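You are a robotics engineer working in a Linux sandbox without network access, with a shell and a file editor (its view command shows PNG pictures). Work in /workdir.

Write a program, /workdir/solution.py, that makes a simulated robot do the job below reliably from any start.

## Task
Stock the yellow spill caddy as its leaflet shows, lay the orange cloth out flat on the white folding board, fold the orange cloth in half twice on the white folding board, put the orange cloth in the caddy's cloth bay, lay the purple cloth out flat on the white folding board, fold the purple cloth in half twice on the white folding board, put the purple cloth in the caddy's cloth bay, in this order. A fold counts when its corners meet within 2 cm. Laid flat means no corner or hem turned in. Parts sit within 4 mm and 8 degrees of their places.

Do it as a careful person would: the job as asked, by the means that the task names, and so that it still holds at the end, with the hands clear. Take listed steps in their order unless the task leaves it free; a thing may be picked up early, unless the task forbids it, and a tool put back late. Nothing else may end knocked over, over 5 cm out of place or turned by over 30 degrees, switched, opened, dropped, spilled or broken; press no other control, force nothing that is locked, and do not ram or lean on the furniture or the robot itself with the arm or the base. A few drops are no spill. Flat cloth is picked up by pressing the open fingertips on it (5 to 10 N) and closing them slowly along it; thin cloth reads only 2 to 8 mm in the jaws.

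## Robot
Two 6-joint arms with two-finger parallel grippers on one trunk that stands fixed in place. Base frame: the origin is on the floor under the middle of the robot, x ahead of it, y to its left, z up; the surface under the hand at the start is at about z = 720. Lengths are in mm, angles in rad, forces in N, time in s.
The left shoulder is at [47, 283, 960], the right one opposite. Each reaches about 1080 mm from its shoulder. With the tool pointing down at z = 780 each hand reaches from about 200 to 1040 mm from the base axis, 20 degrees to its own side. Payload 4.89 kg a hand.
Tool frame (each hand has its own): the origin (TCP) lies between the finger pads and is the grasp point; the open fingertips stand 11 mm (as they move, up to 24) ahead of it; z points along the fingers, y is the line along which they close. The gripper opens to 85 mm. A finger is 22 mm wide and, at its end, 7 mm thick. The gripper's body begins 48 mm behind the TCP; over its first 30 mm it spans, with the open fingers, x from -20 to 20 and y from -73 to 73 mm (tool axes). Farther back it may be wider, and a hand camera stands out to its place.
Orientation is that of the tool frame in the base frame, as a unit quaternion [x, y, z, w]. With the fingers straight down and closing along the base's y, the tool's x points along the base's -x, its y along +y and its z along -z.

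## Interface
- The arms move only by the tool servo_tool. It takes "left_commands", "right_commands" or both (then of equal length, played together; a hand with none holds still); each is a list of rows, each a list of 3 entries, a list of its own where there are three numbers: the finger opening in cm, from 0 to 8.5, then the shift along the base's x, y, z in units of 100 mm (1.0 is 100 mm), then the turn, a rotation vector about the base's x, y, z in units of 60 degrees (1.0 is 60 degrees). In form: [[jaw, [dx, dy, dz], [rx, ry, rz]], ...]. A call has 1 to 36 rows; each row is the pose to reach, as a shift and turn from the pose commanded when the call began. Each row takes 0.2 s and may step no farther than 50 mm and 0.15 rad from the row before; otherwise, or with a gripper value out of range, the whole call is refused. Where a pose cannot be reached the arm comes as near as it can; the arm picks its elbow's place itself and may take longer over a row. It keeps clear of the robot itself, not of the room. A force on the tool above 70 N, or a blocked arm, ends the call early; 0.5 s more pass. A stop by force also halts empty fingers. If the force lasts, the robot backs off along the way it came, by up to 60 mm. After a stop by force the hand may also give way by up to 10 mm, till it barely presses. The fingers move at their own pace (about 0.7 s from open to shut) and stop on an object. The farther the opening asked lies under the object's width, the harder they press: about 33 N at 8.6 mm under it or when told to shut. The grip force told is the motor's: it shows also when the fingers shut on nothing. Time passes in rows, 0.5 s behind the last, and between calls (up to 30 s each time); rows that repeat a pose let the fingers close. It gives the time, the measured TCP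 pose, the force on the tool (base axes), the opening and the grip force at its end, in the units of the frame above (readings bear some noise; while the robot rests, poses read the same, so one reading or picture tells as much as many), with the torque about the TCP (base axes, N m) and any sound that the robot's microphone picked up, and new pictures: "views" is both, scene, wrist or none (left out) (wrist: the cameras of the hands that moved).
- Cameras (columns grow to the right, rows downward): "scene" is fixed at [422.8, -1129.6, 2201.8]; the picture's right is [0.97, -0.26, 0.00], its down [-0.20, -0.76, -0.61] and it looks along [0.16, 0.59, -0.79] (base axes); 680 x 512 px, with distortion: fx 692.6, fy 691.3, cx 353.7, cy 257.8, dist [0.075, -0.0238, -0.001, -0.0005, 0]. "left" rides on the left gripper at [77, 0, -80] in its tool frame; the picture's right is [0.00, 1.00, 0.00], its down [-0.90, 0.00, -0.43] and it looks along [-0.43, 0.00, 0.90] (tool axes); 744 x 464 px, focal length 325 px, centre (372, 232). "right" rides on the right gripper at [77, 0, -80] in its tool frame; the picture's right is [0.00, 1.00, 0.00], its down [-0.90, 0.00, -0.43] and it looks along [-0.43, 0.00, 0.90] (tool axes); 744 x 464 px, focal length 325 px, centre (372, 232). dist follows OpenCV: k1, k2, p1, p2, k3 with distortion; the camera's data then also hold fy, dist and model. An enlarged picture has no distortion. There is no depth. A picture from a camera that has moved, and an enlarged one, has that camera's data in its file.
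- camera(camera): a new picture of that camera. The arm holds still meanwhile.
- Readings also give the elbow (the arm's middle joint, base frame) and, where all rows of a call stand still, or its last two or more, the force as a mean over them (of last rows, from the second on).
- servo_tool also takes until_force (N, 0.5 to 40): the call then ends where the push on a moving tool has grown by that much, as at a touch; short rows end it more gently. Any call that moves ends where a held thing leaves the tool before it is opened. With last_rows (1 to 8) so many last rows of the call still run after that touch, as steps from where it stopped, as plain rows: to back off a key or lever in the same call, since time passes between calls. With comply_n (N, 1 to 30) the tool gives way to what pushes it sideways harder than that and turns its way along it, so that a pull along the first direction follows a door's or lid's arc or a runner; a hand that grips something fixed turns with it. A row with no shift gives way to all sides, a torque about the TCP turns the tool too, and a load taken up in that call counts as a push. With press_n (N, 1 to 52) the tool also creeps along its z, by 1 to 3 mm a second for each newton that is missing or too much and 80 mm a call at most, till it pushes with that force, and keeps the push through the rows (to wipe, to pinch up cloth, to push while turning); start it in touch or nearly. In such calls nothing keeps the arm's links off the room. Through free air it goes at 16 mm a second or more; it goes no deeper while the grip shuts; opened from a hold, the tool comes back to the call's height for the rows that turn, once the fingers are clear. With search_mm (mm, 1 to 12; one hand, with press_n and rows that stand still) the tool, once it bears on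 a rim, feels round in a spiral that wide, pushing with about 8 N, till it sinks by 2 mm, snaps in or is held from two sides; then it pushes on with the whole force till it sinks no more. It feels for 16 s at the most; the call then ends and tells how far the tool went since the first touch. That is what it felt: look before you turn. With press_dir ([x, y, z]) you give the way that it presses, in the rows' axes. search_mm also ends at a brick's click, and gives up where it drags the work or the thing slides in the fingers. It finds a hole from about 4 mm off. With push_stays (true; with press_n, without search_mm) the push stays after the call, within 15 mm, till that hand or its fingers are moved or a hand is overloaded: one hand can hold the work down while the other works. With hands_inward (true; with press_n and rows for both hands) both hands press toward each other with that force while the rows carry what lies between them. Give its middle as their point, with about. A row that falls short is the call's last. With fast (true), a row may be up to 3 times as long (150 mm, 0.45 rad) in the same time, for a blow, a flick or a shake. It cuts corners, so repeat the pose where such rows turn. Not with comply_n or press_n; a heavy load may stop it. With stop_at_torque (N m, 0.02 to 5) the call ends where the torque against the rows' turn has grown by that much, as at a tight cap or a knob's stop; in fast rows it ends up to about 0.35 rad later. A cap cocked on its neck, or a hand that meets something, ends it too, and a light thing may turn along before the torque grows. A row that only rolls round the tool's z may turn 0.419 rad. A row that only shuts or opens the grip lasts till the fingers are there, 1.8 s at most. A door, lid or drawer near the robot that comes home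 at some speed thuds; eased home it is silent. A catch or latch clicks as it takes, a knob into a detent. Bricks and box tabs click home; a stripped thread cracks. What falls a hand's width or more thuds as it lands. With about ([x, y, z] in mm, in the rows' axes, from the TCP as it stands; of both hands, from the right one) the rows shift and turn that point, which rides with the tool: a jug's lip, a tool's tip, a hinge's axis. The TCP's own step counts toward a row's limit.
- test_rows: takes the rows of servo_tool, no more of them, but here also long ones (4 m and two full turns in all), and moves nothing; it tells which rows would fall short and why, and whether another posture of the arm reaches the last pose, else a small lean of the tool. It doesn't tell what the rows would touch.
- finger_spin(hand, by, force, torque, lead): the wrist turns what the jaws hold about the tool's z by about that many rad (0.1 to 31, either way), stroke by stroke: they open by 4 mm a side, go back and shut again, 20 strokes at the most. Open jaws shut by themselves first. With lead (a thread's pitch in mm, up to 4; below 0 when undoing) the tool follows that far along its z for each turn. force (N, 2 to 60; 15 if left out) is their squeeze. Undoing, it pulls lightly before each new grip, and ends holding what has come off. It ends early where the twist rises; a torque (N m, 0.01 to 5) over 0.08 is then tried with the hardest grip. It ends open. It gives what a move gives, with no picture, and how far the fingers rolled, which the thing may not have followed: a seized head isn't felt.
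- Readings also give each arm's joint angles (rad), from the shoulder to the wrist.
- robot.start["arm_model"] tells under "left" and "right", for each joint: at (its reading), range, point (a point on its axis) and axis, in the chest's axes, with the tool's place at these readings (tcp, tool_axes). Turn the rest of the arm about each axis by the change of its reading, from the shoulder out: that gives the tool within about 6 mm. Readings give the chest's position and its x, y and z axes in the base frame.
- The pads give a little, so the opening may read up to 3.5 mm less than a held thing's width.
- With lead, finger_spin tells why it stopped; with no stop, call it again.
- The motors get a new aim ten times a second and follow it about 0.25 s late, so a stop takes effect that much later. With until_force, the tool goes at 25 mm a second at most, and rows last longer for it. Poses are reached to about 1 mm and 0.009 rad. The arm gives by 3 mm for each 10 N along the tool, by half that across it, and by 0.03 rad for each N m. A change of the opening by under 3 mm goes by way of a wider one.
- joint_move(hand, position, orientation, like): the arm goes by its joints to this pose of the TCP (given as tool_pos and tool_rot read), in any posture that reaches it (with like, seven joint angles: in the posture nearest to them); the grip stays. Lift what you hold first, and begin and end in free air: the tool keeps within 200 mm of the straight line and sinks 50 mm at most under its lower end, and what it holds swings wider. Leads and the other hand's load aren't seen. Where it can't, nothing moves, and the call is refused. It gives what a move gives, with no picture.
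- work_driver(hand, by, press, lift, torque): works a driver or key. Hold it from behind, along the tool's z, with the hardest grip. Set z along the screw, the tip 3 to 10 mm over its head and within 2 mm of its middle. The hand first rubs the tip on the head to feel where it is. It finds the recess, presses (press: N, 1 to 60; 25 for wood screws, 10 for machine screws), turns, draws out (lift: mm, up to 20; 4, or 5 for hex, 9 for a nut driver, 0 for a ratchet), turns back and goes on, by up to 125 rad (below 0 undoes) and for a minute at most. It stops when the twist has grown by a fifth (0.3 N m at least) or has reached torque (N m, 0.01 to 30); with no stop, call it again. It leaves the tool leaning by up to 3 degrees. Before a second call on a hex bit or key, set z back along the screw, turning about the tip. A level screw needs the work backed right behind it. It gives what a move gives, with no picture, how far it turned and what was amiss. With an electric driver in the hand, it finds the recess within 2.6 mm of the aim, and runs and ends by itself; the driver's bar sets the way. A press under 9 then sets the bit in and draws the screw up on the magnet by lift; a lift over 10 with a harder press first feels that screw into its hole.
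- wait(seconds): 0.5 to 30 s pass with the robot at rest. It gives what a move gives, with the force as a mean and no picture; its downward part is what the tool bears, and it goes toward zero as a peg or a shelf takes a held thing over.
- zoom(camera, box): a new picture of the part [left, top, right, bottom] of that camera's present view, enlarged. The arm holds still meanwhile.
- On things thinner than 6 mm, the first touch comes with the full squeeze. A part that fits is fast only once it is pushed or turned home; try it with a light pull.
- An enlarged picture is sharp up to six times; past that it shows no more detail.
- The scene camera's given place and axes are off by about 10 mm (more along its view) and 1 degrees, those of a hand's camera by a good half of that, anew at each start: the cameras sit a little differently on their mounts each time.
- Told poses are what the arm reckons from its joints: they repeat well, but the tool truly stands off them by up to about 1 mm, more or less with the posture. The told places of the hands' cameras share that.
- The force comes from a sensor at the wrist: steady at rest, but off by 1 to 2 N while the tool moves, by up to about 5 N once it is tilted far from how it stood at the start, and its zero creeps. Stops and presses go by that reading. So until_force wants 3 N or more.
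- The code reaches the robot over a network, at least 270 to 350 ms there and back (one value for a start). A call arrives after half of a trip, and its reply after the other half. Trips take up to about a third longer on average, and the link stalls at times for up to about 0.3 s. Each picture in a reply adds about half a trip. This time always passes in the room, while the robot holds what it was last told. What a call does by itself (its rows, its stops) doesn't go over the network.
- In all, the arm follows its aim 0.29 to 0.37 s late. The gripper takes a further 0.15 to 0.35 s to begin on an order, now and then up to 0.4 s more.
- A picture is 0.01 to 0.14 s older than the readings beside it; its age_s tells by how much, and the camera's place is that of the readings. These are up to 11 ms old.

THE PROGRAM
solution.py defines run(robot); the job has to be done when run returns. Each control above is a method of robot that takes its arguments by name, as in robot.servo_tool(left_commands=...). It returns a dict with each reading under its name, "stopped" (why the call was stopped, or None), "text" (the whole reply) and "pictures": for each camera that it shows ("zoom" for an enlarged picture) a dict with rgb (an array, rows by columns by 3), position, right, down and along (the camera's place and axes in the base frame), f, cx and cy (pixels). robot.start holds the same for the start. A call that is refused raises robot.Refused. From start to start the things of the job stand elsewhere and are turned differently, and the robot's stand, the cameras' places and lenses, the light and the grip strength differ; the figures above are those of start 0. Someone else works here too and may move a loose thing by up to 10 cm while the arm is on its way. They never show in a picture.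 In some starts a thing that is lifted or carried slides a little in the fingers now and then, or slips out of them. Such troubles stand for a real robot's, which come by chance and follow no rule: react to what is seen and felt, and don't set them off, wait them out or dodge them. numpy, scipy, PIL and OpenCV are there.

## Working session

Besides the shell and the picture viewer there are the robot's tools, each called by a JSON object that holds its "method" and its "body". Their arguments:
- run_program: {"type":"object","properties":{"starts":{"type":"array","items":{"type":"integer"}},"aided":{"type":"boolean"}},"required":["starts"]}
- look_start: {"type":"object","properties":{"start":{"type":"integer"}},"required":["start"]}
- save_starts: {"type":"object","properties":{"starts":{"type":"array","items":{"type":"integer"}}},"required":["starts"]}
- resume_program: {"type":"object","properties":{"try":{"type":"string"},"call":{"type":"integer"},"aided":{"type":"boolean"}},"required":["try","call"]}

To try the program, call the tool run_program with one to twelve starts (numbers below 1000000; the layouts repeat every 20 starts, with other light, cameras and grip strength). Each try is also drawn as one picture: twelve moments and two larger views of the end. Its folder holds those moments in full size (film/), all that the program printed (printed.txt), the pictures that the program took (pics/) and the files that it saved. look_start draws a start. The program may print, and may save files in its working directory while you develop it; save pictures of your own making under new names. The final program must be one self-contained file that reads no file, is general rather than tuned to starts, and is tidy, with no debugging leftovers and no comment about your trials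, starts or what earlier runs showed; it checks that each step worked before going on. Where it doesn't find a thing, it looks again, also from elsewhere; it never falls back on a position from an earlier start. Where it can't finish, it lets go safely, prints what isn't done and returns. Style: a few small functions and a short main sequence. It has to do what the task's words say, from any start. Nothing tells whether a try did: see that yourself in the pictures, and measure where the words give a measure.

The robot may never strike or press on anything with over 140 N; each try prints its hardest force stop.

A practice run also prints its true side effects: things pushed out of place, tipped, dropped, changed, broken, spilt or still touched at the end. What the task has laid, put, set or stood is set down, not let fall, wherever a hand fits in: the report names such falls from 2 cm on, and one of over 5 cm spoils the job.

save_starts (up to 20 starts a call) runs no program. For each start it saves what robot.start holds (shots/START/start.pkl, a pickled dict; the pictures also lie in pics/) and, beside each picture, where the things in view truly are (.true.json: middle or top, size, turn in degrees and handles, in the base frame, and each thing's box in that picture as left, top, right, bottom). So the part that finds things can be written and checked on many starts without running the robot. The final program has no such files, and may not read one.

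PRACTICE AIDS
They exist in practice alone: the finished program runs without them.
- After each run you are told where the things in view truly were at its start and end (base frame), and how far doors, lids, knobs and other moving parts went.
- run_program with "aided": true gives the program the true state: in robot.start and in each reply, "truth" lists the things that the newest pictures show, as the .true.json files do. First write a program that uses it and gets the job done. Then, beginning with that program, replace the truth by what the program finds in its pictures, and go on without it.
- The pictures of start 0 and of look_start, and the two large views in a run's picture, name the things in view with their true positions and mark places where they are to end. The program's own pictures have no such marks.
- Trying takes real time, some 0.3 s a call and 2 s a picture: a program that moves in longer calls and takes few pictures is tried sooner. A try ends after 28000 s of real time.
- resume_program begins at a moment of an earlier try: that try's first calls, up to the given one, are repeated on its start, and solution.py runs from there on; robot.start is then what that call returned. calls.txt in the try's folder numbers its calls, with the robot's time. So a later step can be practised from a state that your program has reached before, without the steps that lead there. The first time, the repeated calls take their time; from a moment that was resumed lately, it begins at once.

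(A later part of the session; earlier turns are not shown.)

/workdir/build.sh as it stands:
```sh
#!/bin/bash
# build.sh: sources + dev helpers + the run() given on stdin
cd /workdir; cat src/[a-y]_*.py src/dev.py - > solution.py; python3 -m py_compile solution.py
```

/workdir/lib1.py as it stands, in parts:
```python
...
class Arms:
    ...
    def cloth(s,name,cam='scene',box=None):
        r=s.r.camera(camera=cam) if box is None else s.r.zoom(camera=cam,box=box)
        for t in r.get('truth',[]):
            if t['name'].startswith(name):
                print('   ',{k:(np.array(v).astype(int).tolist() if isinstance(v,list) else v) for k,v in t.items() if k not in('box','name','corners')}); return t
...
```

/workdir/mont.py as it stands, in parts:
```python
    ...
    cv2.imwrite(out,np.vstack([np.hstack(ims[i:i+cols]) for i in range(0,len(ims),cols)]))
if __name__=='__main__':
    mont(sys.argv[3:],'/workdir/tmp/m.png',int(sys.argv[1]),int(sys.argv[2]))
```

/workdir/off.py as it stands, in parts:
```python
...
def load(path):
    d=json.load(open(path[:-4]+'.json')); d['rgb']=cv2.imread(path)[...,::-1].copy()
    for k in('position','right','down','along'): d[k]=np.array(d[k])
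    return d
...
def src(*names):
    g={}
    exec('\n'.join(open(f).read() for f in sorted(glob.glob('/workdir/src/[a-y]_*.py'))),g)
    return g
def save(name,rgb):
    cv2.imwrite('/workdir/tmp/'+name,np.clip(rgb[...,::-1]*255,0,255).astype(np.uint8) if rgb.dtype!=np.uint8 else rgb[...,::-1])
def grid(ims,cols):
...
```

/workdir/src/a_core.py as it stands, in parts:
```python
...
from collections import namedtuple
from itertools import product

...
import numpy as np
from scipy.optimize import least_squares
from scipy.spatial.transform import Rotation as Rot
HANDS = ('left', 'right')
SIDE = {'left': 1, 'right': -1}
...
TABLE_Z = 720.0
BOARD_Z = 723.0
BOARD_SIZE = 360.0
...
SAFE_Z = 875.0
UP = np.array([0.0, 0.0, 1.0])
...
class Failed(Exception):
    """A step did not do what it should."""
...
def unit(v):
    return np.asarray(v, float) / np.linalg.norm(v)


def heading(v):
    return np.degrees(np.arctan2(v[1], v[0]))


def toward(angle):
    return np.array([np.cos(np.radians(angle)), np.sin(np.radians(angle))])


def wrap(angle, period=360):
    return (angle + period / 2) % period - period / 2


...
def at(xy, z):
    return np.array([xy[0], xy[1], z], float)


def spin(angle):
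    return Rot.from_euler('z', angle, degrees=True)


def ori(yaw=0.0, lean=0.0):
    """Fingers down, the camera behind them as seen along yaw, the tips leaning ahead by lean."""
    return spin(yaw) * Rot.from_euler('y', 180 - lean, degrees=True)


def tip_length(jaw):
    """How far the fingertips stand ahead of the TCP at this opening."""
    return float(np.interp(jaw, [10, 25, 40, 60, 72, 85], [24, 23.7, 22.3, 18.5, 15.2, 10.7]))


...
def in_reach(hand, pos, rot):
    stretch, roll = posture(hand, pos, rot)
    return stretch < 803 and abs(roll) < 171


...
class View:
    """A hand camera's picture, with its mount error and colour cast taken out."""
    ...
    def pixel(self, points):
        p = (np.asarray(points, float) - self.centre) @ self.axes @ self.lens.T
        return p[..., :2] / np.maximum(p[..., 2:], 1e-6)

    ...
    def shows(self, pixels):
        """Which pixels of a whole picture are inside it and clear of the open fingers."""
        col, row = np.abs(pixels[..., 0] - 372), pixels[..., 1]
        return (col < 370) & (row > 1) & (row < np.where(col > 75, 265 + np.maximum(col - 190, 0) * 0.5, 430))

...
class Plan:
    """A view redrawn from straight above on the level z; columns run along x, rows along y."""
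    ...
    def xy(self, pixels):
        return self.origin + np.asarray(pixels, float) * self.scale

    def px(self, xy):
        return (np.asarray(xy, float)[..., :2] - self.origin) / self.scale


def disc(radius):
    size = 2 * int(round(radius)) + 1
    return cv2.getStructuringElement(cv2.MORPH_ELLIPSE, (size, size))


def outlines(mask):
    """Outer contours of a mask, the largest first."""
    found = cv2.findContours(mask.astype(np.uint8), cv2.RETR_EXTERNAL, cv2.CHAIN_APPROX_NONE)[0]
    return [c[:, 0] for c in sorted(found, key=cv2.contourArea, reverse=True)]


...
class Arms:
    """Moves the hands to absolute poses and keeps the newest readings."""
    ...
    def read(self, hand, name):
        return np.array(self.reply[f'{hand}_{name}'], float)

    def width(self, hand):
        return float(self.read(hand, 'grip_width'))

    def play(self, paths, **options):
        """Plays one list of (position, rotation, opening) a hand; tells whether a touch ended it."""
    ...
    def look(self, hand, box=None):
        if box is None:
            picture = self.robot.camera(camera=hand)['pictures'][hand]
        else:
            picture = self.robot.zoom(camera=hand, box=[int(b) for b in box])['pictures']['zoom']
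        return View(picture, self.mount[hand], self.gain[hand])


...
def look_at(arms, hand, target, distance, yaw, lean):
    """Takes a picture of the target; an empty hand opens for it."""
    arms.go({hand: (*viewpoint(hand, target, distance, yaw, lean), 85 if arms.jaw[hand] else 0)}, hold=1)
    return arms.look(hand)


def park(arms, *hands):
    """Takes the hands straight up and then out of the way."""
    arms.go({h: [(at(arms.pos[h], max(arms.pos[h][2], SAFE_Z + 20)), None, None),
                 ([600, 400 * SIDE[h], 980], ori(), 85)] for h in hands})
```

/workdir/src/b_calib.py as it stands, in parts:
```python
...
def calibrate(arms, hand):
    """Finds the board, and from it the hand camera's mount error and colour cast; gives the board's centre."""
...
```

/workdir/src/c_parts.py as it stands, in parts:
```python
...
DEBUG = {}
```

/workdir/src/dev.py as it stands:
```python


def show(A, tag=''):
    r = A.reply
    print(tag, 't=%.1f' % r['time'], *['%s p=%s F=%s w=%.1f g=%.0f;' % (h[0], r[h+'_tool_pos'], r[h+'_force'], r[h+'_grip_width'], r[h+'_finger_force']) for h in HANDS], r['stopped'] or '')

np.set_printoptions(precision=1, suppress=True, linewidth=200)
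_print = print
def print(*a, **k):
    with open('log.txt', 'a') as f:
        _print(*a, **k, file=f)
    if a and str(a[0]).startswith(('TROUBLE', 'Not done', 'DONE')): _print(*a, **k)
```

View /workdir/tmp/m.png

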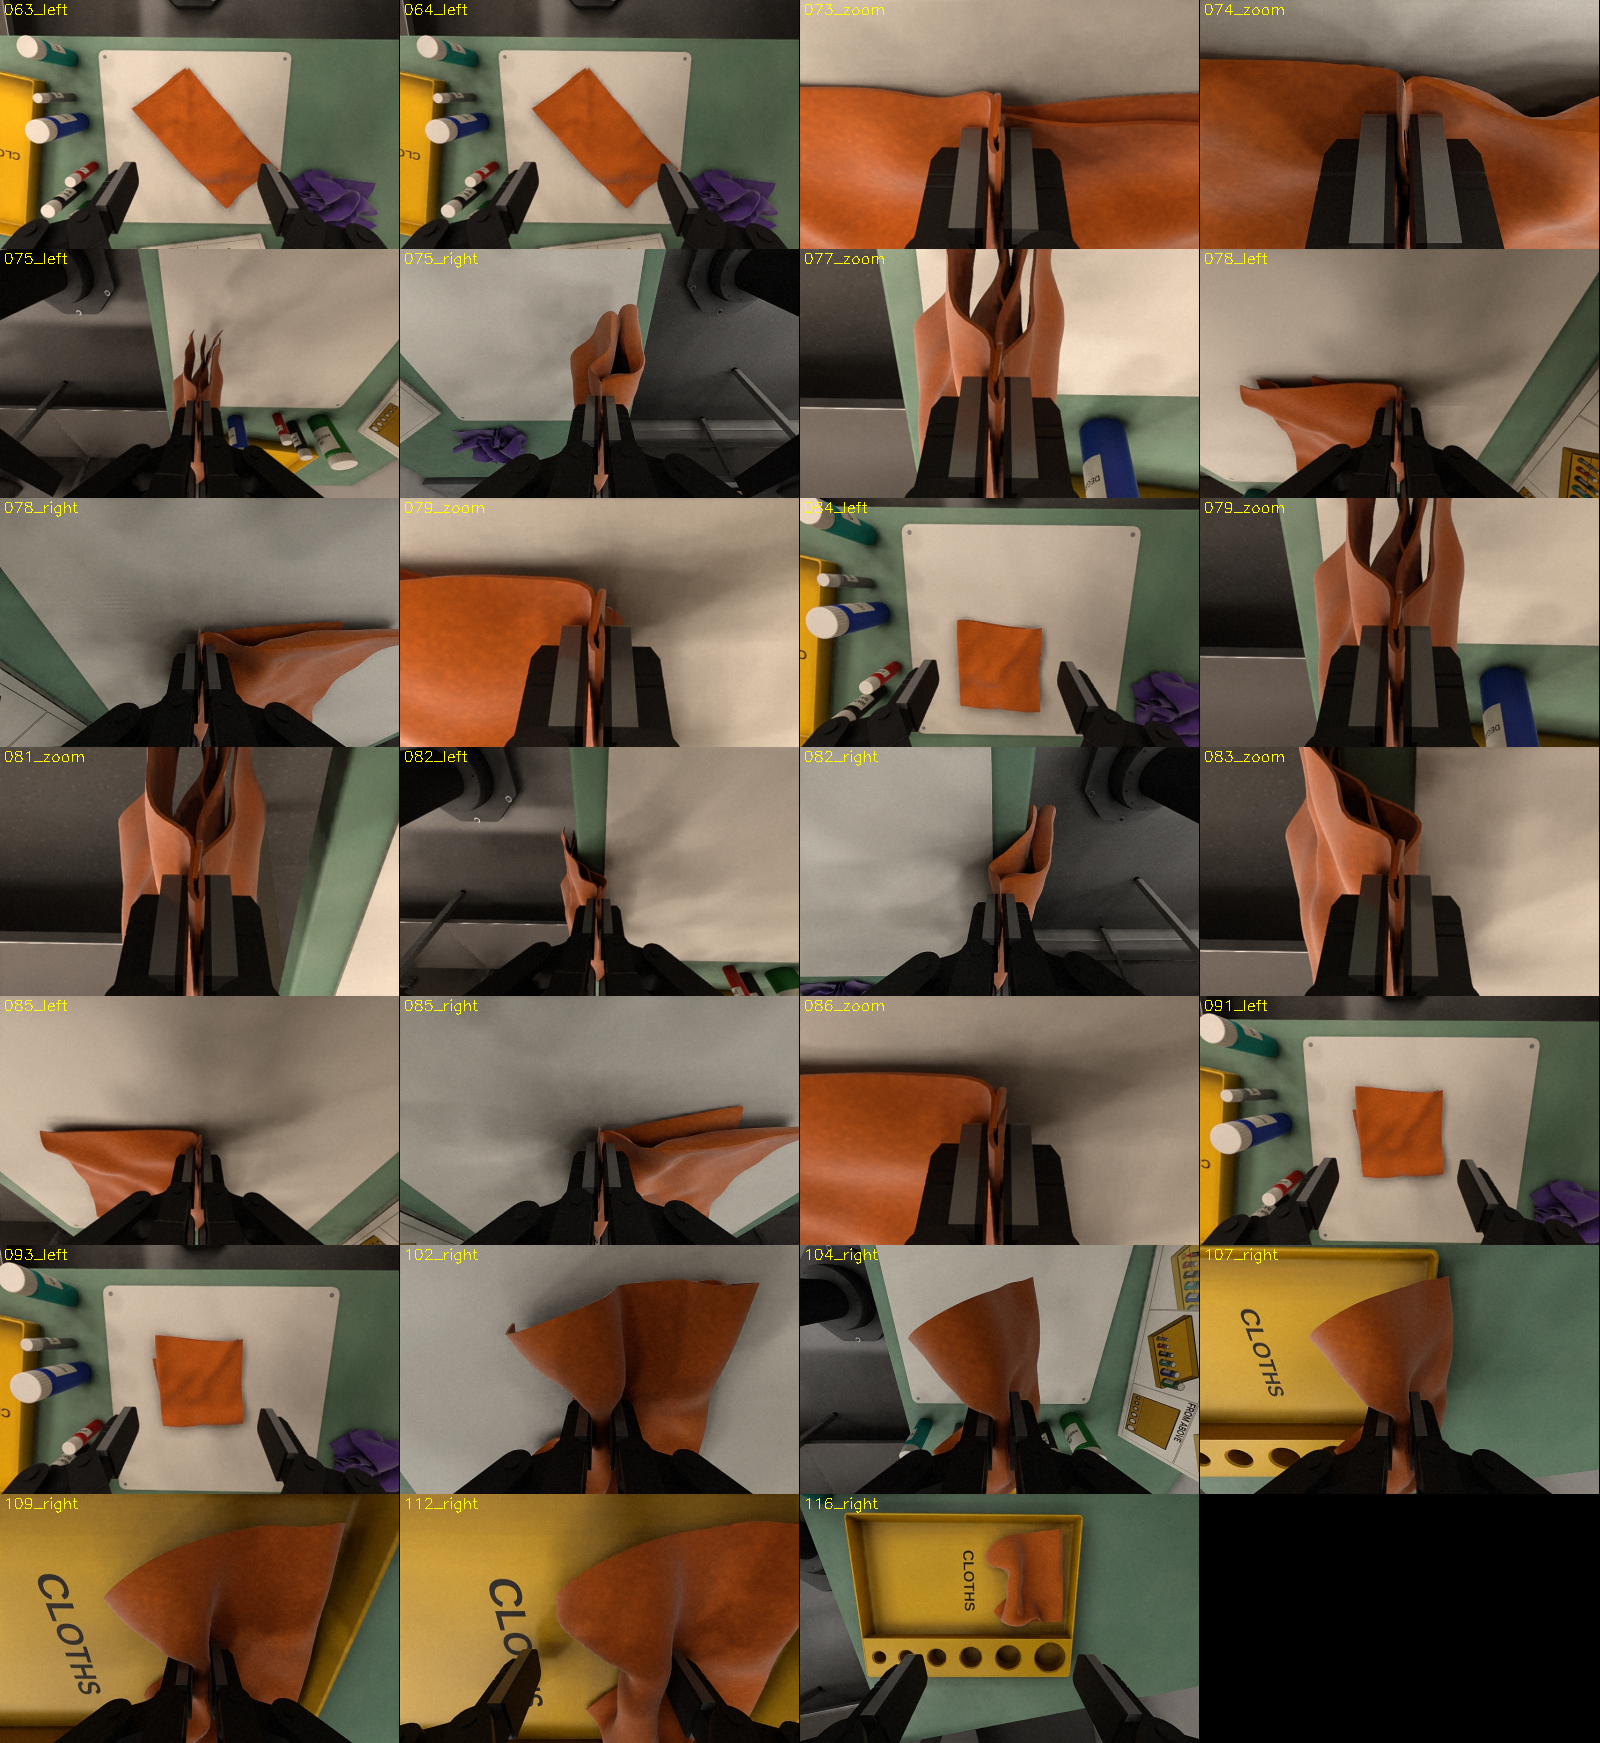

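```bash
cd /workdir && cat > src/e_sight.py <<'EOF'


# ---------------------------------------------------------------- seeing the cloths

CLOTH_SIZE = 280.0
# A colour belongs to the cloth if all rows of its tests weigh it above zero.
Cloth = namedtuple('Cloth', 'name tests')
CLOTHS = [Cloth('orange cloth', [(1, -1.6, 0), (1, 0, -1.6), (-0.1, 1, -0.8)]),
          Cloth('purple cloth', [(0, -1.3, 1), (1, -1, 0), (-0.9, 0, 1)])]
# A point of the outline: the bearing into the cloth, the angle between its edges, and how much of its tip is missing.
Corner = namedtuple('Corner', 'xy inward angle blunt')


def cloth_outline(view, cloth, centre, half, z=BOARD_Z + 2, least=2500):
    """The outline of the cloth's largest patch, in steps of 1 mm and anticlockwise; None if none shows."""
    plan = Plan(view, centre, half, z, min(1.0, half / 160))
    rgb = cv2.GaussianBlur(plan.rgb, (0, 0), 1)
    mask = (rgb @ np.float32(cloth.tests).T).min(axis=2) > 0.004
    mask = cv2.morphologyEx(mask.astype(np.uint8), cv2.MORPH_CLOSE, disc(2))
    found = outlines(cv2.morphologyEx(mask, cv2.MORPH_OPEN, disc(1)))
    if not found or cv2.contourArea(found[0]) * plan.scale ** 2 < least:
        return None
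    ring = gaussian_filter1d(plan.xy(found[0][::-1]), 1.2, axis=0, mode='wrap')
    way = np.r_[0, np.cumsum(np.linalg.norm(np.diff(ring, axis=0), axis=1))]
    return np.array([np.interp(np.arange(0, way[-1]), way, column) for column in ring.T]).T


def area(outline):
    return cv2.contourArea(np.float32(outline))


def middle_of(outline):
    m = cv2.moments(np.float32(outline)[:, None])
    return np.array([m['m10'], m['m01']]) / m['m00']


def corners_of(outline, reach=26):
    """The outline's pointed places, anticlockwise."""
    ahead, behind = np.roll(outline, -reach, axis=0) - outline, np.roll(outline, reach, axis=0) - outline
    angles = (heading(behind.T) - heading(ahead.T)) % 360
    corners = []
    for i in np.flatnonzero((angles < 135) & (angles == minimum_filter1d(angles, 2 * reach, mode='wrap'))):
        edges = [outline[(i + way * np.arange(5, reach + 5)) % len(outline)] for way in (1, -1)]
        a, b = (unit(edge[-8:].mean(axis=0) - edge[:8].mean(axis=0)) for edge in edges)
        along = np.linalg.lstsq(np.c_[a, -b], edges[1].mean(axis=0) - edges[0].mean(axis=0), rcond=None)[0][0]
        tip = edges[0].mean(axis=0) + along * a
        blunt = np.linalg.norm(outline - tip, axis=1).min()
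        corners.append(Corner(tip if blunt < 6 else outline[i], heading(a + b), (heading(b) - heading(a)) % 360, blunt))
    return corners
EOF
sed -i 's/^from scipy.optimize import least_squares/from scipy.ndimage import gaussian_filter1d, minimum_filter1d\nfrom scipy.optimize import least_squares/' src/a_core.py
cat > tmp/v1.py <<'EOF'
import sys; sys.path.insert(0,'/workdir')
from off import *
G=src(); globals().update(G)
def draw(v,cloth,c,half,z=725):
    p=Plan(v,c,half,z,half/190); im=np.clip(p.rgb*255,0,255).astype(np.uint8).copy()
    o=cloth_outline(v,cloth,c,half,z)
    if o is None: return im
    for q in p.px(o)[::3]: im[int(np.clip(q[1],0,379)),int(np.clip(q[0],0,379))]=(0,255,0)
    for k in corners_of(o):
        q=np.int32(p.px(k.xy)); cv2.line(im,q,np.int32(p.px(k.xy+20*toward(k.inward))),(0,255,255),1)
        cv2.putText(im,'%d/%.1f'%(k.angle,k.blunt),(int(np.clip(q[0]-25,0,320)),int(q[1]-4)),0,0.4,(0,0,0),1)
    cv2.putText(im,'%.3f'%(area(o)/280**2),(3,14),0,0.5,(0,0,0),1)
    return im
if __name__=='__main__':
    ims=[]
    for f in ['runs/006_start0/pics/010_left.png','runs/008_start0/pics/034_left.png','runs/032_start0/pics/064_left.png','runs/033_start0/pics/091_left.png']:
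        pic=load(f); v=View(pic); w=np.median(Plan(v,[640,190],8,723,1).rgb.reshape(-1,3),axis=0)
        ims.append(draw(View(pic,gain=0.8/w),CLOTHS[0],[770,30],220))
    for s in (0,5,11,17):
        pic=load(glob.glob(f'shots/{s}/pics/*left.png')[0]); v=View(pic); w=np.median(Plan(v,[680,130],20,723,1).rgb.reshape(-1,3),axis=0)
        v=View(pic,gain=0.8/w)
        ims+= [draw(v,CLOTHS[0],[704,321],150),draw(v,CLOTHS[1],[919,318],150)]
    save('m.png',grid(ims,4))
EOF
rm -f tmp/m.png; python3 tmp/v1.py
```

```text
(no output)
```

View /workdir/tmp/m.png

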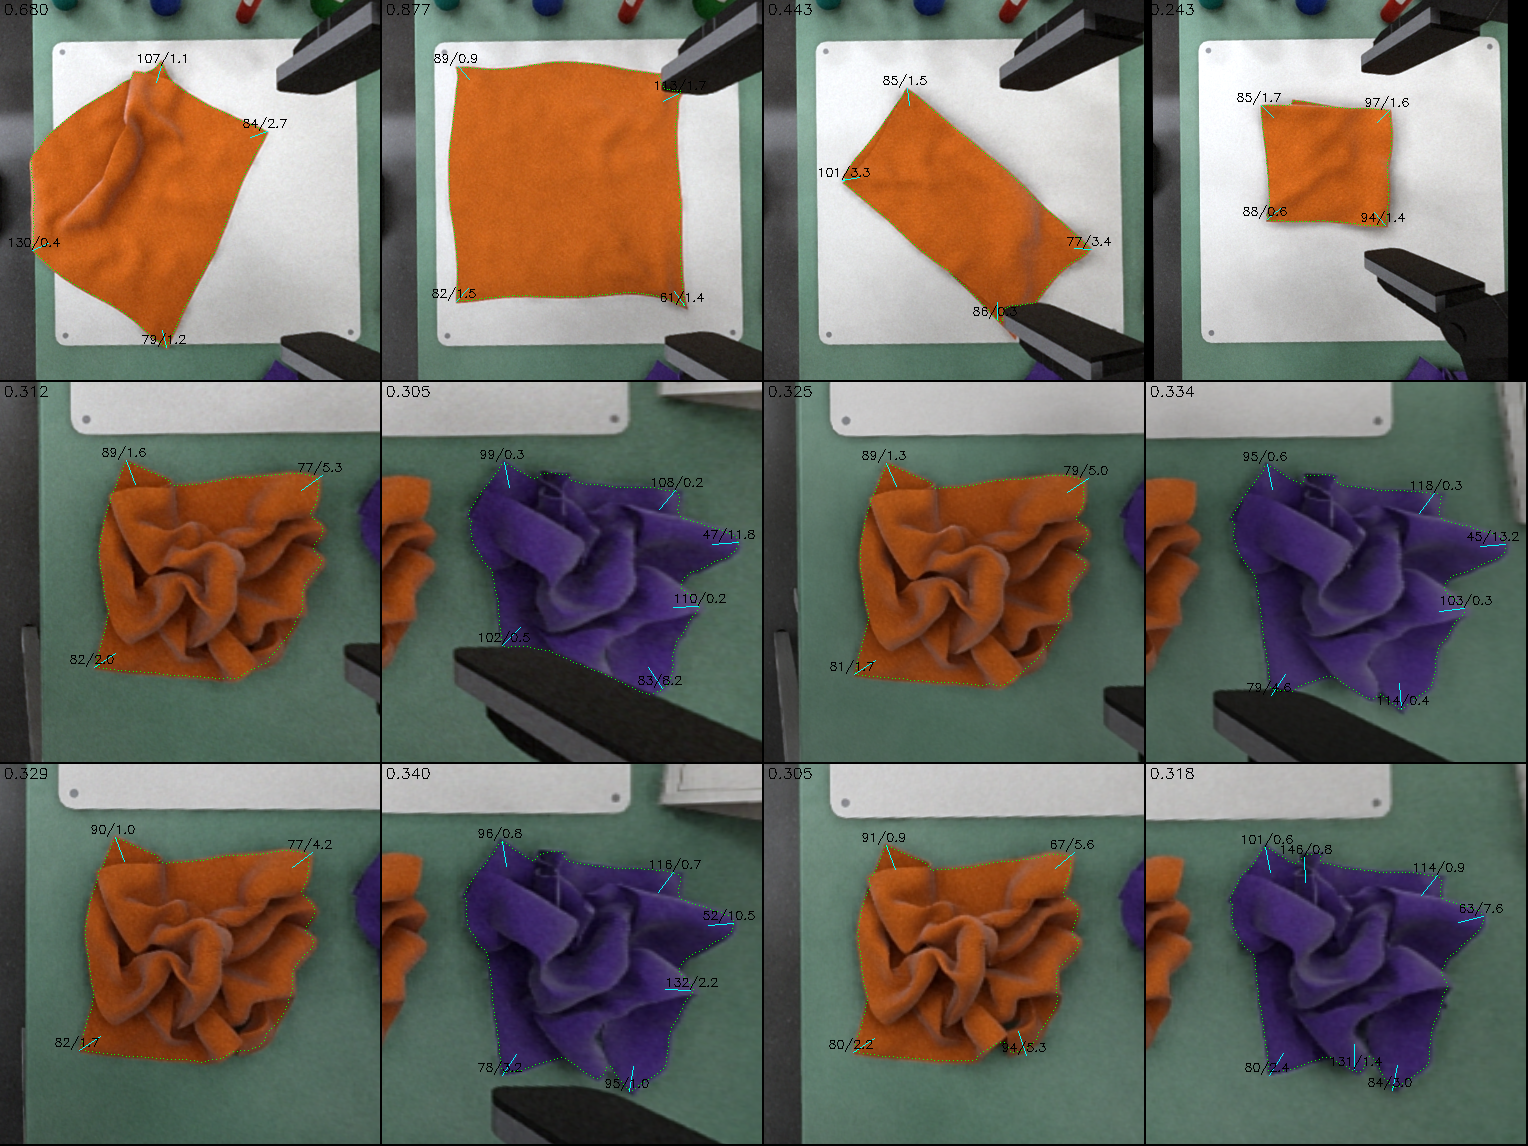

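```bash
cd /workdir && cat >> src/e_sight.py <<'EOF'


def look_down(arms, hand, xy, height):
    """A picture from above that has this place in the part that the fingers leave free."""
    return look_at(arms, hand, at(xy, BOARD_Z) + [0.3 * height, 0, 0], 1.04 * height, 0, -9)


def find_cloth(arms, cloth, near):
    """The cloth's outline from above, looking at this place first and then all over the table."""
    for spot in (near, [800, 320], [800, -380], [800, 0]):
        for _ in range(3):
            hand = 'left' if spot[1] > -140 else 'right'
            make_way(arms, hand)
            view = look_down(arms, hand, spot, 480)
            outline = cloth_outline(view, cloth, [820, spot[1]], 400)
            if outline is None:
                break
            rim = outline + 6 * (outline - middle_of(outline)) / np.linalg.norm(outline - middle_of(outline), axis=1)[:, None]
            if abs(middle_of(outline)[1] - spot[1]) < 120 and view.shows(view.pixel(np.insert(rim, 2, BOARD_Z, axis=1))).all():
                return outline
            spot = middle_of(outline)
        if outline is not None:
            return outline
    raise Failed(f'the {cloth.name} was not found')


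def corner_under(arms, hand, cloth, xy, within):
    """The corner near this place, as the hand's camera shows it from close by."""
    outline = cloth_outline(arms.look(hand), cloth, xy, within + 45, least=400)
    corners = [] if outline is None else corners_of(outline, 22)
    corner = min(corners, key=lambda c: np.linalg.norm(c.xy - xy), default=None)
    print('   close look', hand, xy, corner)
    if corner is None or np.linalg.norm(corner.xy - xy) > within:
        raise Failed(f'a corner of the {cloth.name} is not where it should be')
    return corner


def oddness(corner):
    """Near 0 for what looks like one of the cloth's own corners."""
    return abs(corner.angle - 85) / 20 + corner.blunt / 3


def four_corners(outline):
    """The corners of a four-sided outline, anticlockwise from the near right one; None for another shape."""
    corners = corners_of(outline)
    if len(corners) < 4:
        return None
    corners = max(combinations(corners, 4), key=lambda four: area([c.xy for c in four]))
    first = np.argmin([c.xy @ toward(45) for c in corners])
    return corners[first:] + corners[:first]


def sides_of(corners):
    points = np.array([c.xy for c in corners])
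    return np.linalg.norm(np.roll(points, -1, axis=0) - points, axis=1)


def bulge(outline, corners):
    """How far the outline strays from the straight lines between its corners."""
    polygon = np.float32([c.xy for c in corners])
    return max(abs(cv2.pointPolygonTest(polygon, tuple(p), True)) for p in outline[::4])
EOF
sed -i 's/^from itertools import product/from itertools import combinations, permutations, product/' src/a_core.py
cat >> src/a_core.py <<'EOF'


def make_way(arms, hand):
    """Parks the other hand, unless it is out of this one's way already."""
    other = HANDS[hand == 'left']
    if arms.pos[other][1] * SIDE[other] < 380 or arms.pos[other][0] > 620:
        park(arms, other)
EOF
cat > src/f_cloth.py <<'EOF'


# ---------------------------------------------------------------- pinching cloth

BITE = 21.0
CORNER_JAW = 38.0


def tip_pose(xy, z, rot, jaw):
    """The goal that puts the middle of the fingertips over xy and their lowest edge at z."""
    slant = np.abs(rot.as_matrix()[2])
    return at(xy, z + 9 * slant[0] + (jaw / 2 + 5) * slant[1]) - rot.apply(tip_length(jaw) * UP), rot, jaw


def upright_enough(hand, xy, yaw):
    """The least leaning rotation at this yaw with which the hand reaches the place, or None."""
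    rots = (ori(yaw, lean) for lean in sorted(range(-27, 28, 3), key=abs))
    return next((rot for rot in rots if all(in_reach(hand, *tip_pose(xy, z, rot, 0)[:2]) for z in (TABLE_Z, 800))), None)


def rub(arms, drifts, jaw, force):
    """Presses the fingertips on the cloth, and slowly brings the jaws to this opening while the hands drift."""
    arms.go({h: (None, None, None) for h in drifts}, hold=2, press_n=force)
    show(arms, '   press')
    shares = np.minimum(np.arange(1, 11) / 7, 1)
    arms.play({h: [(arms.pos[h] + at(share * np.asarray(drift), 0) + arms.rot[h].apply([0.15 * (row % 2), 0, 0]),
                    arms.rot[h], arms.jaw[h] + share * (jaw - arms.jaw[h])) for row, share in enumerate(shares)]
               for h, drift in drifts.items()}, press_n=force)
    show(arms, '   rubbed')


def pinch(arms, spots, jaw, z, force):
    """Pinches up the cloth; spots gives each hand its place, rotation and drift."""
    arms.go({h: [tip_pose(xy, z + rise, rot, jaw) for rise in (40, 3)] for h, (xy, rot, _) in spots.items()}, step=30)
    rub(arms, {h: spot[2] for h, spot in spots.items()}, 0, force)
    arms.go({h: (arms.pos[h] + 5 * UP, None, 0) for h in spots}, hold=2)
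    slack = [h for h in spots if arms.read(h, 'finger_force') < 18]
    if slack:
        arms.play({h: [(arms.pos[h], arms.rot[h], opening) for opening in (arms.width(h) + 3.2, 0)] for h in slack})
    show(arms, '   pinched')


def rise(arms, hands):
    arms.go({h: (at(arms.pos[h], max(arms.pos[h][2], 810)), None, None) for h in hands}, step=25)


class Hold:
    """The hands that pinch a cloth, moved as one; facing is the bearing from them into the cloth."""

    def __init__(self, arms, hands, facing):
        tips = {h: arms.pos[h] + arms.rot[h].apply(tip_length(0) * UP) for h in hands}
        self.arms, self.facing = arms, facing
        self.xy = np.mean(list(tips.values()), axis=0)[:2]
        self.height = min(tip[2] for tip in tips.values()) - BOARD_Z
        self.offset = {h: spin(-facing).apply(tips[h] - at(self.xy, 0))[:2] for h in hands}
        self.rot = {h: spin(-facing) * arms.rot[h] for h in hands}
        self.check()

    def check(self):
        if min(self.arms.width(h) for h in self.rot) < 0.4:
            raise Failed('the cloth is not in the fingers')

    def go(self, *stations, **options):
        """Moves through stations of (place, facing, height over the board); tells whether a touch ended it."""
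        states = [np.r_[self.xy, self.facing, self.height]]
        for xy, facing, height in stations:
            goal = np.r_[xy, states[-1][2] + wrap(facing - states[-1][2]), height]
            states += list(np.linspace(states[-1], goal, 2 + int(abs(goal[2] - states[-1][2]) / 20))[1:])
        self.xy, self.facing, self.height = states[-1][:2], states[-1][2], states[-1][3]
        touched = self.arms.go({h: [tip_pose(s[:2] + spin(s[2]).apply(at(self.offset[h], 0))[:2], BOARD_Z + s[3],
                                             spin(s[2]) * self.rot[h], 0) for s in states[1:]] for h in self.rot}, **options)
        show(self.arms, '   moved')
        self.check()
        return touched

    def widen(self, span):
        """Moves the hands apart to this span, or till the cloth is taut between them."""
        hands = list(self.rot)
        self.offset = {h: span / 2 * unit(self.offset[h]) for h in hands}
        if self.go((self.xy, self.facing, self.height), step=2.5, until_force=3):
            self.offset = {h: unit(self.offset[h]) * (np.linalg.norm(Hold(self.arms, hands, self.facing).offset[h]) - 2) for h in hands}


def pinch_corners(arms, cloth, corners):
    """Pinches up a corner with each of these hands, across its diagonal; gives the corners as seen from close by."""
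    rots = {h: upright_enough(h, c.xy + 1.4 * BITE * toward(c.inward), c.inward) for h, c in corners.items()}
    arms.go({h: (at(arms.pos[h], max(arms.pos[h][2], SAFE_Z)), None, None) for h in corners})
    arms.go({h: [tip_pose(c.xy + 25 * toward(c.inward), z, rots[h], CORNER_JAW) for z in (SAFE_Z, 795)]
             for h, c in corners.items()}, hold=1)
    corners = {h: corner_under(arms, h, cloth, c.xy, 20) for h, c in corners.items()}
    middle = np.mean([c.xy for c in corners.values()], axis=0)
    pinch(arms, {h: (c.xy + 1.4 * BITE * toward(c.inward), rots[h], (middle - c.xy) * 0.095) for h, c in corners.items()},
          CORNER_JAW, BOARD_Z + 2, 8)
    return corners


def smooth_corners(hold):
    """Lets go of two corners, stroking their pinched ridges flat."""
    rub(hold.arms, {h: 8 * toward(hold.facing + heading(offset)) for h, offset in hold.offset.items()}, CORNER_JAW + 4, 3)
    rise(hold.arms, HANDS)


# ---------------------------------------------------------------- laying a cloth flat

def on_board(outline, board):
    return np.abs(outline - board).max() < BOARD_SIZE / 2 + 5


def lies_flat(outline, board):
    """Whether the cloth shows its full size, four whole corners and straight hems, square on the board."""
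    corners = four_corners(outline)
    if corners is None:
        return False
    print('   flat?', round(area(outline) / CLOTH_SIZE ** 2, 3), sides_of(corners), round(bulge(outline, corners), 1),
          [(round(c.angle), round(c.blunt, 1)) for c in corners])
    return (area(outline) > 0.93 * CLOTH_SIZE ** 2 and sides_of(corners).min() > CLOTH_SIZE - 18
            and all(c.blunt < 5 and c.angle < 110 for c in corners) and bulge(outline, corners) < 16
            and on_board(outline, board) and abs(wrap(heading(corners[3].xy - corners[0].xy) - 90)) < 20)


def far_pair(corners):
    """Two corners that seem to share the far hem and that the hands can take together, or None."""
    options = []
    for left, right in permutations(corners, 2):
        hem = left.xy - right.xy
        skew = max(abs(wrap(left.inward - heading(hem) - 135)), abs(wrap(right.inward - heading(hem) - 45)))
        pair = {'left': left, 'right': right}
        if (190 < np.linalg.norm(hem) < CLOTH_SIZE + 12 and abs(wrap(heading(hem) - 90)) < 45 and skew < 40
                and all(upright_enough(h, c.xy + 1.4 * BITE * toward(c.inward), c.inward) for h, c in pair.items())):
            options.append((oddness(left) + oddness(right) + skew / 25, pair))
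    cost, pair = min(options, key=lambda option: option[0], default=(np.inf, None))
    print('   pair', round(cost, 1), pair)
    return pair if cost < 6 else None


def spread(arms, cloth, pair, board):
    """Holds the cloth taut by two corners, and draws it over the table's edge onto the board."""
    pair = pinch_corners(arms, cloth, pair)
    hold = Hold(arms, HANDS, heading(pair['left'].xy - pair['right'].xy) + 90)
    hold.rot = {h: ori(-45 * SIDE[h]) for h in HANDS}
    hold.go((hold.xy + 25 * toward(hold.facing), hold.facing, 50), (board - [120, 0], 180, 250), (board - [250, 0], 180, 290))
    hold.widen(CLOTH_SIZE - 2 * BITE + 8)
    hold.go(*((board + [x, 0], 180, z) for x, z in ((-250, 120), (-170, 70), (60, 30), (CLOTH_SIZE / 2 - BITE, 6))), step=28)
    smooth_corners(hold)


def trail(hold, board, high):
    """Draws a cloth that one hand holds across the board, so that it opens behind the hand, and lets go."""
    hand = next(iter(hold.rot))
    way = [(hold.xy, hold.facing, 300), (board + [-150, 200], 124, 370)] if high else [(board + [-85, 110], 124, 30)]
    hold.go((hold.xy, hold.facing, max(30, hold.height)), *way, step=30)
    hold.rot[hand] = Rot.from_euler('y', 22 if hand == 'left' else 0, degrees=True) * ori(0)
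    hold.go((board + [20, -50], 124, 50), (board + [90, -150], 124, 8), step=25)
    hold.arms.go({hand: (None, None, CORNER_JAW)}, hold=2)
    rise(hold.arms, [hand])


def drag(arms, cloth, corners, board, luck):
    """Opens a bunched cloth by drawing it along by its likeliest corner."""
    options = []
    for corner, hand in product(corners, HANDS):
        if upright_enough(hand, corner.xy + 1.4 * BITE * toward(corner.inward), corner.inward) and corner.xy[1] * SIDE[hand] > -60:
            high = corner.xy[1] < board[1] + 130 or abs(wrap(corner.inward - 80)) > 70
            options.append((oddness(corner) + 1.5 * high + luck(), hand, high, corner))
    if not options:
        raise Failed(f'no corner of the {cloth.name} can be reached')
    _, hand, high, corner = min(options, key=lambda option: option[0])
    print('   drag', hand, high, corner)
    make_way(arms, hand)
    pinch_corners(arms, cloth, {hand: corner})
    trail(Hold(arms, [hand], corner.inward), board, high)


def lay_flat(arms, cloth, board, near):
    """Lays the cloth out on the board from wherever it is; gives its outline."""
    rng = np.random.default_rng(int(arms.reply['time']))
    for attempt in range(8):
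        outline = find_cloth(arms, cloth, near)
        if lies_flat(outline, board):
            return outline
        corners, near = corners_of(outline), board
        pair = far_pair(corners)
        if pair is not None:
            spread(arms, cloth, pair, board)
        else:
            drag(arms, cloth, corners, board, lambda: rng.uniform(0, 0.5 * attempt))
    raise Failed(f'the {cloth.name} could not be laid flat')


# ---------------------------------------------------------------- folding

FOLD_WAY = -50.0


def fold_once(arms, cloth, outline, board):
    """Hangs the cloth by its near corners, lays half of it down, and sets the held corners on the lying ones."""
    corners = four_corners(outline)
    pair = pinch_corners(arms, cloth, {'left': corners[3], 'right': corners[0]})
    hold = Hold(arms, HANDS, heading(pair['left'].xy - pair['right'].xy) - 90)
    hold.offset = {h: offset + 3 * unit(offset) for h, offset in hold.offset.items()}
    ahead, way = toward(hold.facing), toward(FOLD_WAY)
    hem = board - 68 * way
    hold.go((hold.xy, hold.facing, 28), (hold.xy + 30 * ahead, hold.facing, 100), (hold.xy + 90 * ahead, hold.facing, 292),
            (hem - 64 * way, FOLD_WAY, 292), step=30, hold=3)
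    hold.go(*((hem + s * way, FOLD_WAY, z) for s, z in ((-44, 257), (36, 187), (116, 132), (96, 102), (46, 67))), step=18, hold=1)
    lying = [corner_under(arms, h, cloth, hem + SIDE[h] * CLOTH_SIZE / 2 * toward(FOLD_WAY + 90), 32).xy for h in HANDS]
    facing = heading(lying[0] - lying[1]) - 90
    target = np.mean(lying, axis=0) + (BITE - 2) * toward(facing)
    hold.go((target + 8 * toward(facing), facing, 22), (target, facing, 6), step=15)
    smooth_corners(hold)


def fold_again(arms, cloth, outline, board):
    """Lifts the strip by its middle line, and draws it over the table's edge onto the board."""
    corners = sorted(four_corners(outline), key=lambda c: c.xy @ toward(FOLD_WAY))
    ends = {'left': (corners[0].xy + corners[1].xy) / 2, 'right': (corners[2].xy + corners[3].xy) / 2}
    across = unit(ends['right'] - ends['left'])
    spots = {}
    for h, end in ends.items():
        line = outline[np.abs((outline - end) @ [across[1], -across[0]]) < 8]
        depth = np.sort((line - end) @ across * SIDE[h])[:12].mean() + 20
        spots[h] = (end + SIDE[h] * depth * across, ori(heading(SIDE[h] * across), 15), [0, 0])
    arms.go({h: tip_pose(xy - 40 * SIDE[h] * across, 840, rot, 56) for h, (xy, rot, _) in spots.items()})
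    pinch(arms, spots, 56, BOARD_Z + 4, 10)
    hold = Hold(arms, HANDS, heading(across) - 90)
    hold.go((hold.xy, hold.facing, 22), (hold.xy, hold.facing, 162), (board - [260, 30], 180, 162), (board - [260, 30], 180, 62), step=28, hold=2)
    hold.go(*((board + [x, -30], 180, z) for x, z in ((-185, 42), (-85, 27), (-5, 14), (15, 9))), step=20)
    arms.go({h: [(None, None, 30)] * 3 + [(arms.pos[h] + shift, None, None) for shift in ([25, 0, 8], [35, 0, 70])] for h in HANDS}, step=20)
EOF
cat >> src/dev.py <<'EOF'

_look = Arms.look
def _peek(self, hand, box=None):
    r = self.robot.camera(camera=hand) if box is None else self.robot.zoom(camera=hand, box=[int(b) for b in box])
    for t in r.get('truth', []):
        if t['name'] == DEBUG.get('cloth'):
            c = np.array(t['own_corners']); DEBUG['true'] = t
            d = np.linalg.norm(c[:, None] - c[None], axis=2)[np.triu_indices(4, 1)]
            print('      true', c.astype(int).tolist(), 'open', t['lies_open'], 'top', t['top_z'], 'd', d.round().astype(int))
    return View(r['pictures'][hand if box is None else 'zoom'], self.mount[hand], self.gain[hand])
Arms.look = _peek

def verdict(tag):
    t = DEBUG.get('true')
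    if t:
        c = np.array(t['own_corners']); d = np.linalg.norm(c[:, None] - c[None], axis=2)[np.triu_indices(4, 1)]
        print('DONE', tag, t['name'][:6], 'open', t['lies_open'], 'top', t['top_z'], np.sort(d).round().astype(int))
EOF
cat > tmp/clothrun.py <<'EOF'

def run(robot):
    arms = Arms(robot)
    k = int(abs(robot.start['left_tool_pos'][0]) * 10) % 2
    cloth = CLOTHS[k]; DEBUG['cloth'] = cloth.name
    park(arms, *HANDS)
    for hand in HANDS:
        board = calibrate(arms, hand)
    try:
        outline = lay_flat(arms, cloth, board, [800, 320]); verdict('flat')
        fold_once(arms, cloth, outline, board)
        outline = find_cloth(arms, cloth, board); verdict('once')
        fold_again(arms, cloth, outline, board)
        outline = find_cloth(arms, cloth, board); verdict('twice')
    except Failed as e:
        print('Not done', e)
EOF
./build.sh < tmp/clothrun.py; python3 -c "
import pickle
for s in range(20):
    d=pickle.load(open(f'shots/{s}/start.pkl','rb')); print(s,int(abs(d['left_tool_pos'][0])*10)%2,end='; ')"
```

```text
0 0; 1 0; 2 0; 3 0; 4 1; 5 0; 6 1; 7 0; 8 0; 9 0; 10 0; 11 1; 12 0; 13 1; 14 0; 15 1; 16 0; 17 0; 18 1; 19 1; 
```

```bash
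cd /workdir && python3 - <<'EOF'
s=open('src/f_cloth.py').read()
s=s.replace("hold.rot = {h: ori(-45 * SIDE[h]) for h in HANDS}","hold.rot = {h: ori(45 * SIDE[h]) for h in HANDS}")
s=s.replace("Rot.from_euler('y', 22 if hand == 'left' else 0, degrees=True) * ori(0)","ori(0, -22 if hand == 'left' else 0)")
open('src/f_cloth.py','w').write(s)
EOF
./build.sh < tmp/clothrun.py
```

```text
(no output)
```

{"method": "run_program", "body": {"starts": [0,1,4,6], "aided": true}}

```text
start 0: the program ran to its end; ended at 394 s after 157 calls; force stops 0; side effects: none; picture: runs/041_start0/film.png
truly, at the start (base frame, mm): spill caddy middle [798.0, -406.0, 735.0], turned -102.0 degrees; granule shaker middle [936.0, -196.0, 772.0], turned -97.0 degrees; degreaser bottle middle [741.0, -199.0, 767.0], turned -84.0 degrees; glove tube middle [620.0, -204.0, 762.0], turned -105.0 degrees; waste bag tube middle [879.0, -211.0, 762.0], turned -90.0 degrees; test strip tube middle [834.0, -180.0, 755.0], turned -93.0 degrees; bag tie tube middle [692.0, -209.0, 757.0], turned -108.0 degrees; orange cloth middle [704.0, 321.0, 736.0], its own corners [[745.0, 402.0, 721.0], [621.0, 398.0, 721.0], [648.0, 230.0, 724.0], [787.0, 245.0, 747.0]], 34% lying open; white folding board top [785.0, 30.0, 723.0], turned -90.0 degrees; caddy's cloth bay top [805.0, -376.0, 724.0], turned -102.0 degrees; purple cloth middle [919.0, 318.0, 733.0], its own corners [[958.0, 425.0, 732.0], [866.0, 414.0, 721.0], [864.0, 229.0, 721.0], [1009.0, 255.0, 721.0]], 34% lying open
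truly, at the end (base frame, mm): spill caddy middle [798.0, -406.0, 735.0], turned -102.0 degrees; granule shaker middle [936.0, -196.0, 772.0], turned -97.0 degrees; degreaser bottle middle [741.0, -199.0, 767.0], turned -84.0 degrees; glove tube middle [620.0, -204.0, 762.0], turned -105.0 degrees; waste bag tube middle [879.0, -211.0, 762.0], turned -90.0 degrees; test strip tube middle [834.0, -180.0, 755.0], turned -93.0 degrees; bag tie tube middle [692.0, -209.0, 757.0], turned -108.0 degrees; orange cloth middle [800.0, 8.0, 727.0], its own corners [[926.0, 149.0, 727.0], [650.0, 111.0, 724.0], [683.0, -20.0, 724.0], [889.0, -80.0, 724.0]], 74% lying open; white folding board top [785.0, 30.0, 723.0], turned -90.0 degrees; caddy's cloth bay top [805.0, -376.0, 724.0], turned -102.0 degrees; purple cloth middle [919.0, 318.0, 733.0], its own corners [[958.0, 425.0, 732.0], [866.0, 414.0, 721.0], [864.0, 229.0, 721.0], [1009.0, 255.0, 721.0]], 34% lying open; spill kit leaflet middle [1116.0, -14.0, 853.0], turned -81.0 degrees
Not done the orange cloth could not be laid flat

start 1: the program ran to its end; ended at 306 s after 110 calls; force stops 0; side effects: none; picture: runs/041_start1/film.png
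truly, at the start (base frame, mm): spill caddy middle [842.0, -416.0, 735.0], turned -93.0 degrees; granule shaker middle [929.0, -235.0, 772.0], turned -104.0 degrees; degreaser bottle middle [765.0, -204.0, 767.0], turned -98.0 degrees; glove tube middle [621.0, -204.0, 762.0], turned -89.0 degrees; waste bag tube middle [819.0, -241.0, 762.0], turned -72.0 degrees; test strip tube middle [871.0, -215.0, 755.0], turned -110.0 degrees; bag tie tube middle [671.0, -207.0, 757.0], turned -89.0 degrees; orange cloth middle [704.0, 321.0, 736.0], its own corners [[745.0, 402.0, 721.0], [621.0, 398.0, 721.0], [648.0, 230.0, 724.0], [787.0, 245.0, 747.0]], 34% lying open; white folding board top [785.0, 30.0, 723.0], turned -90.0 degrees; caddy's cloth bay top [844.0, -385.0, 724.0], turned -93.0 degrees; purple cloth middle [919.0, 318.0, 733.0], its own corners [[958.0, 425.0, 732.0], [866.0, 414.0, 721.0], [864.0, 229.0, 721.0], [1009.0, 255.0, 721.0]], 34% lying open
truly, at the end (base frame, mm): spill caddy middle [842.0, -416.0, 735.0], turned -93.0 degrees; granule shaker middle [929.0, -235.0, 772.0], turned -104.0 degrees; degreaser bottle middle [765.0, -204.0, 767.0], turned -98.0 degrees; glove tube middle [621.0, -204.0, 762.0], turned -89.0 degrees; waste bag tube middle [819.0, -241.0, 762.0], turned -72.0 degrees; test strip tube middle [871.0, -215.0, 755.0], turned -110.0 degrees; bag tie tube middle [671.0, -207.0, 757.0], turned -89.0 degrees; orange cloth middle [799.0, -18.0, 736.0], its own corners [[796.0, 69.0, 724.0], [836.0, -59.0, 724.0], [843.0, -42.0, 724.0], [676.0, 75.0, 734.0]], 41% lying open; white folding board top [785.0, 30.0, 723.0], turned -90.0 degrees; caddy's cloth bay top [844.0, -385.0, 724.0], turned -93.0 degrees; purple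 cloth middle [919.0, 318.0, 733.0], its own corners [[958.0, 425.0, 732.0], [866.0, 414.0, 721.0], [864.0, 229.0, 721.0], [1009.0, 255.0, 721.0]], 34% lying open; spill kit leaflet middle [1084.0, -15.0, 853.0], turned -89.0 degrees
Not done a corner of the orange cloth is not where it should be

start 4: the program ran to its end; ended at 245 s after 100 calls; force stops 0; side effects: sk purple is still touched; picture: runs/041_start4/film.png
truly, at the start (base frame, mm): spill caddy middle [891.0, -396.0, 735.0], turned -88.0 degrees; granule shaker middle [985.0, -197.0, 772.0], turned -106.0 degrees; degreaser bottle middle [763.0, -212.0, 767.0], turned -121.0 degrees; glove tube middle [670.0, -272.0, 762.0], turned -103.0 degrees; waste bag tube middle [910.0, -229.0, 762.0], turned -82.0 degrees; test strip tube middle [853.0, -223.0, 755.0], turned -81.0 degrees; bag tie tube middle [653.0, -219.0, 757.0], turned -106.0 degrees; orange cloth middle [704.0, 321.0, 736.0], its own corners [[745.0, 402.0, 721.0], [621.0, 398.0, 721.0], [648.0, 230.0, 724.0], [787.0, 245.0, 747.0]], 34% lying open; white folding board top [785.0, 30.0, 723.0], turned -90.0 degrees; caddy's cloth bay top [890.0, -365.0, 724.0], turned -88.0 degrees; purple cloth middle [919.0, 318.0, 733.0], its own corners [[958.0, 425.0, 732.0], [866.0, 414.0, 721.0], [864.0, 229.0, 721.0], [1009.0, 255.0, 721.0]], 34% lying open
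truly, at the end (base frame, mm): spill caddy middle [891.0, -396.0, 735.0], turned -88.0 degrees; granule shaker middle [985.0, -197.0, 772.0], turned -106.0 degrees; degreaser bottle middle [763.0, -212.0, 767.0], turned -121.0 degrees; glove tube middle [670.0, -272.0, 762.0], turned -103.0 degrees; waste bag tube middle [910.0, -229.0, 762.0], turned -82.0 degrees; test strip tube middle [853.0, -223.0, 755.0], turned -81.0 degrees; bag tie tube middle [653.0, -219.0, 757.0], turned -106.0 degrees; orange cloth middle [693.0, 308.0, 736.0], its own corners [[829.0, 313.0, 721.0], [620.0, 398.0, 721.0], [622.0, 234.0, 721.0], [720.0, 211.0, 760.0]], 37% lying open; caddy's cloth bay top [890.0, -365.0, 724.0], turned -88.0 degrees; purple cloth middle [858.0, 39.0, 727.0], its own corners [[798.0, 220.0, 731.0], [715.0, -48.0, 724.0], [925.0, -83.0, 742.0], [846.0, 107.0, 724.0]], 62% lying open; spill kit leaflet middle [1146.0, -38.0, 853.0], turned -91.0 degrees
Not done the cloth is not in the fingers

start 6: the program ran to its end; ended at 414 s after 142 calls; force stops 0; side effects: none; picture: runs/041_start6/film.png
truly, at the start (base frame, mm): spill caddy middle [855.0, -402.0, 735.0], turned -98.0 degrees; granule shaker middle [958.0, -213.0, 772.0], turned -74.0 degrees; degreaser bottle middle [762.0, -207.0, 767.0], turned -107.0 degrees; glove tube middle [650.0, -187.0, 762.0], turned -90.0 degrees; waste bag tube middle [876.0, -213.0, 762.0], turned -100.0 degrees; test strip tube middle [829.0, -184.0, 755.0], turned -91.0 degrees; bag tie tube middle [695.0, -186.0, 757.0], turned -88.0 degrees; orange cloth middle [704.0, 321.0, 736.0], its own corners [[745.0, 402.0, 721.0], [621.0, 398.0, 721.0], [648.0, 230.0, 724.0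], [787.0, 245.0, 747.0]], 34% lying open; white folding board top [785.0, 30.0, 723.0], turned -90.0 degrees; caddy's cloth bay top [859.0, -371.0, 724.0], turned -98.0 degrees; purple cloth middle [919.0, 318.0, 733.0], its own corners [[958.0, 425.0, 732.0], [866.0, 414.0, 721.0], [864.0, 229.0, 721.0], [1009.0, 255.0, 721.0]], 34% lying open
truly, at the end (base frame, mm): spill caddy middle [855.0, -402.0, 735.0], turned -98.0 degrees; granule shaker middle [958.0, -213.0, 772.0], turned -74.0 degrees; degreaser bottle middle [762.0, -207.0, 767.0], turned -107.0 degrees; glove tube middle [650.0, -187.0, 762.0], turned -90.0 degrees; waste bag tube middle [876.0, -213.0, 762.0], turned -100.0 degrees; test strip tube middle [829.0, -184.0, 755.0], turned -91.0 degrees; bag tie tube middle [695.0, -186.0, 757.0], turned -88.0 degrees; orange cloth middle [695.0, 306.0, 735.0], its own corners [[830.0, 302.0, 721.0], [619.0, 398.0, 721.0], [626.0, 232.0, 722.0], [670.0, 226.0, 729.0]], 37% lying open; white folding board top [785.0, 30.0, 723.0], turned -90.0 degrees; caddy's cloth bay top [859.0, -371.0, 724.0], turned -98.0 degrees; purple cloth middle [764.0, 0.0, 731.0], its own corners [[735.0, 69.0, 725.0], [890.0, -136.0, 727.0], [732.0, 59.0, 724.0], [627.0, 108.0, 724.0]], 53% lying open; spill kit leaflet middle [1135.0, 20.0, 853.0], turned -93.0 degrees
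Not done the purple cloth could not be laid flat
```

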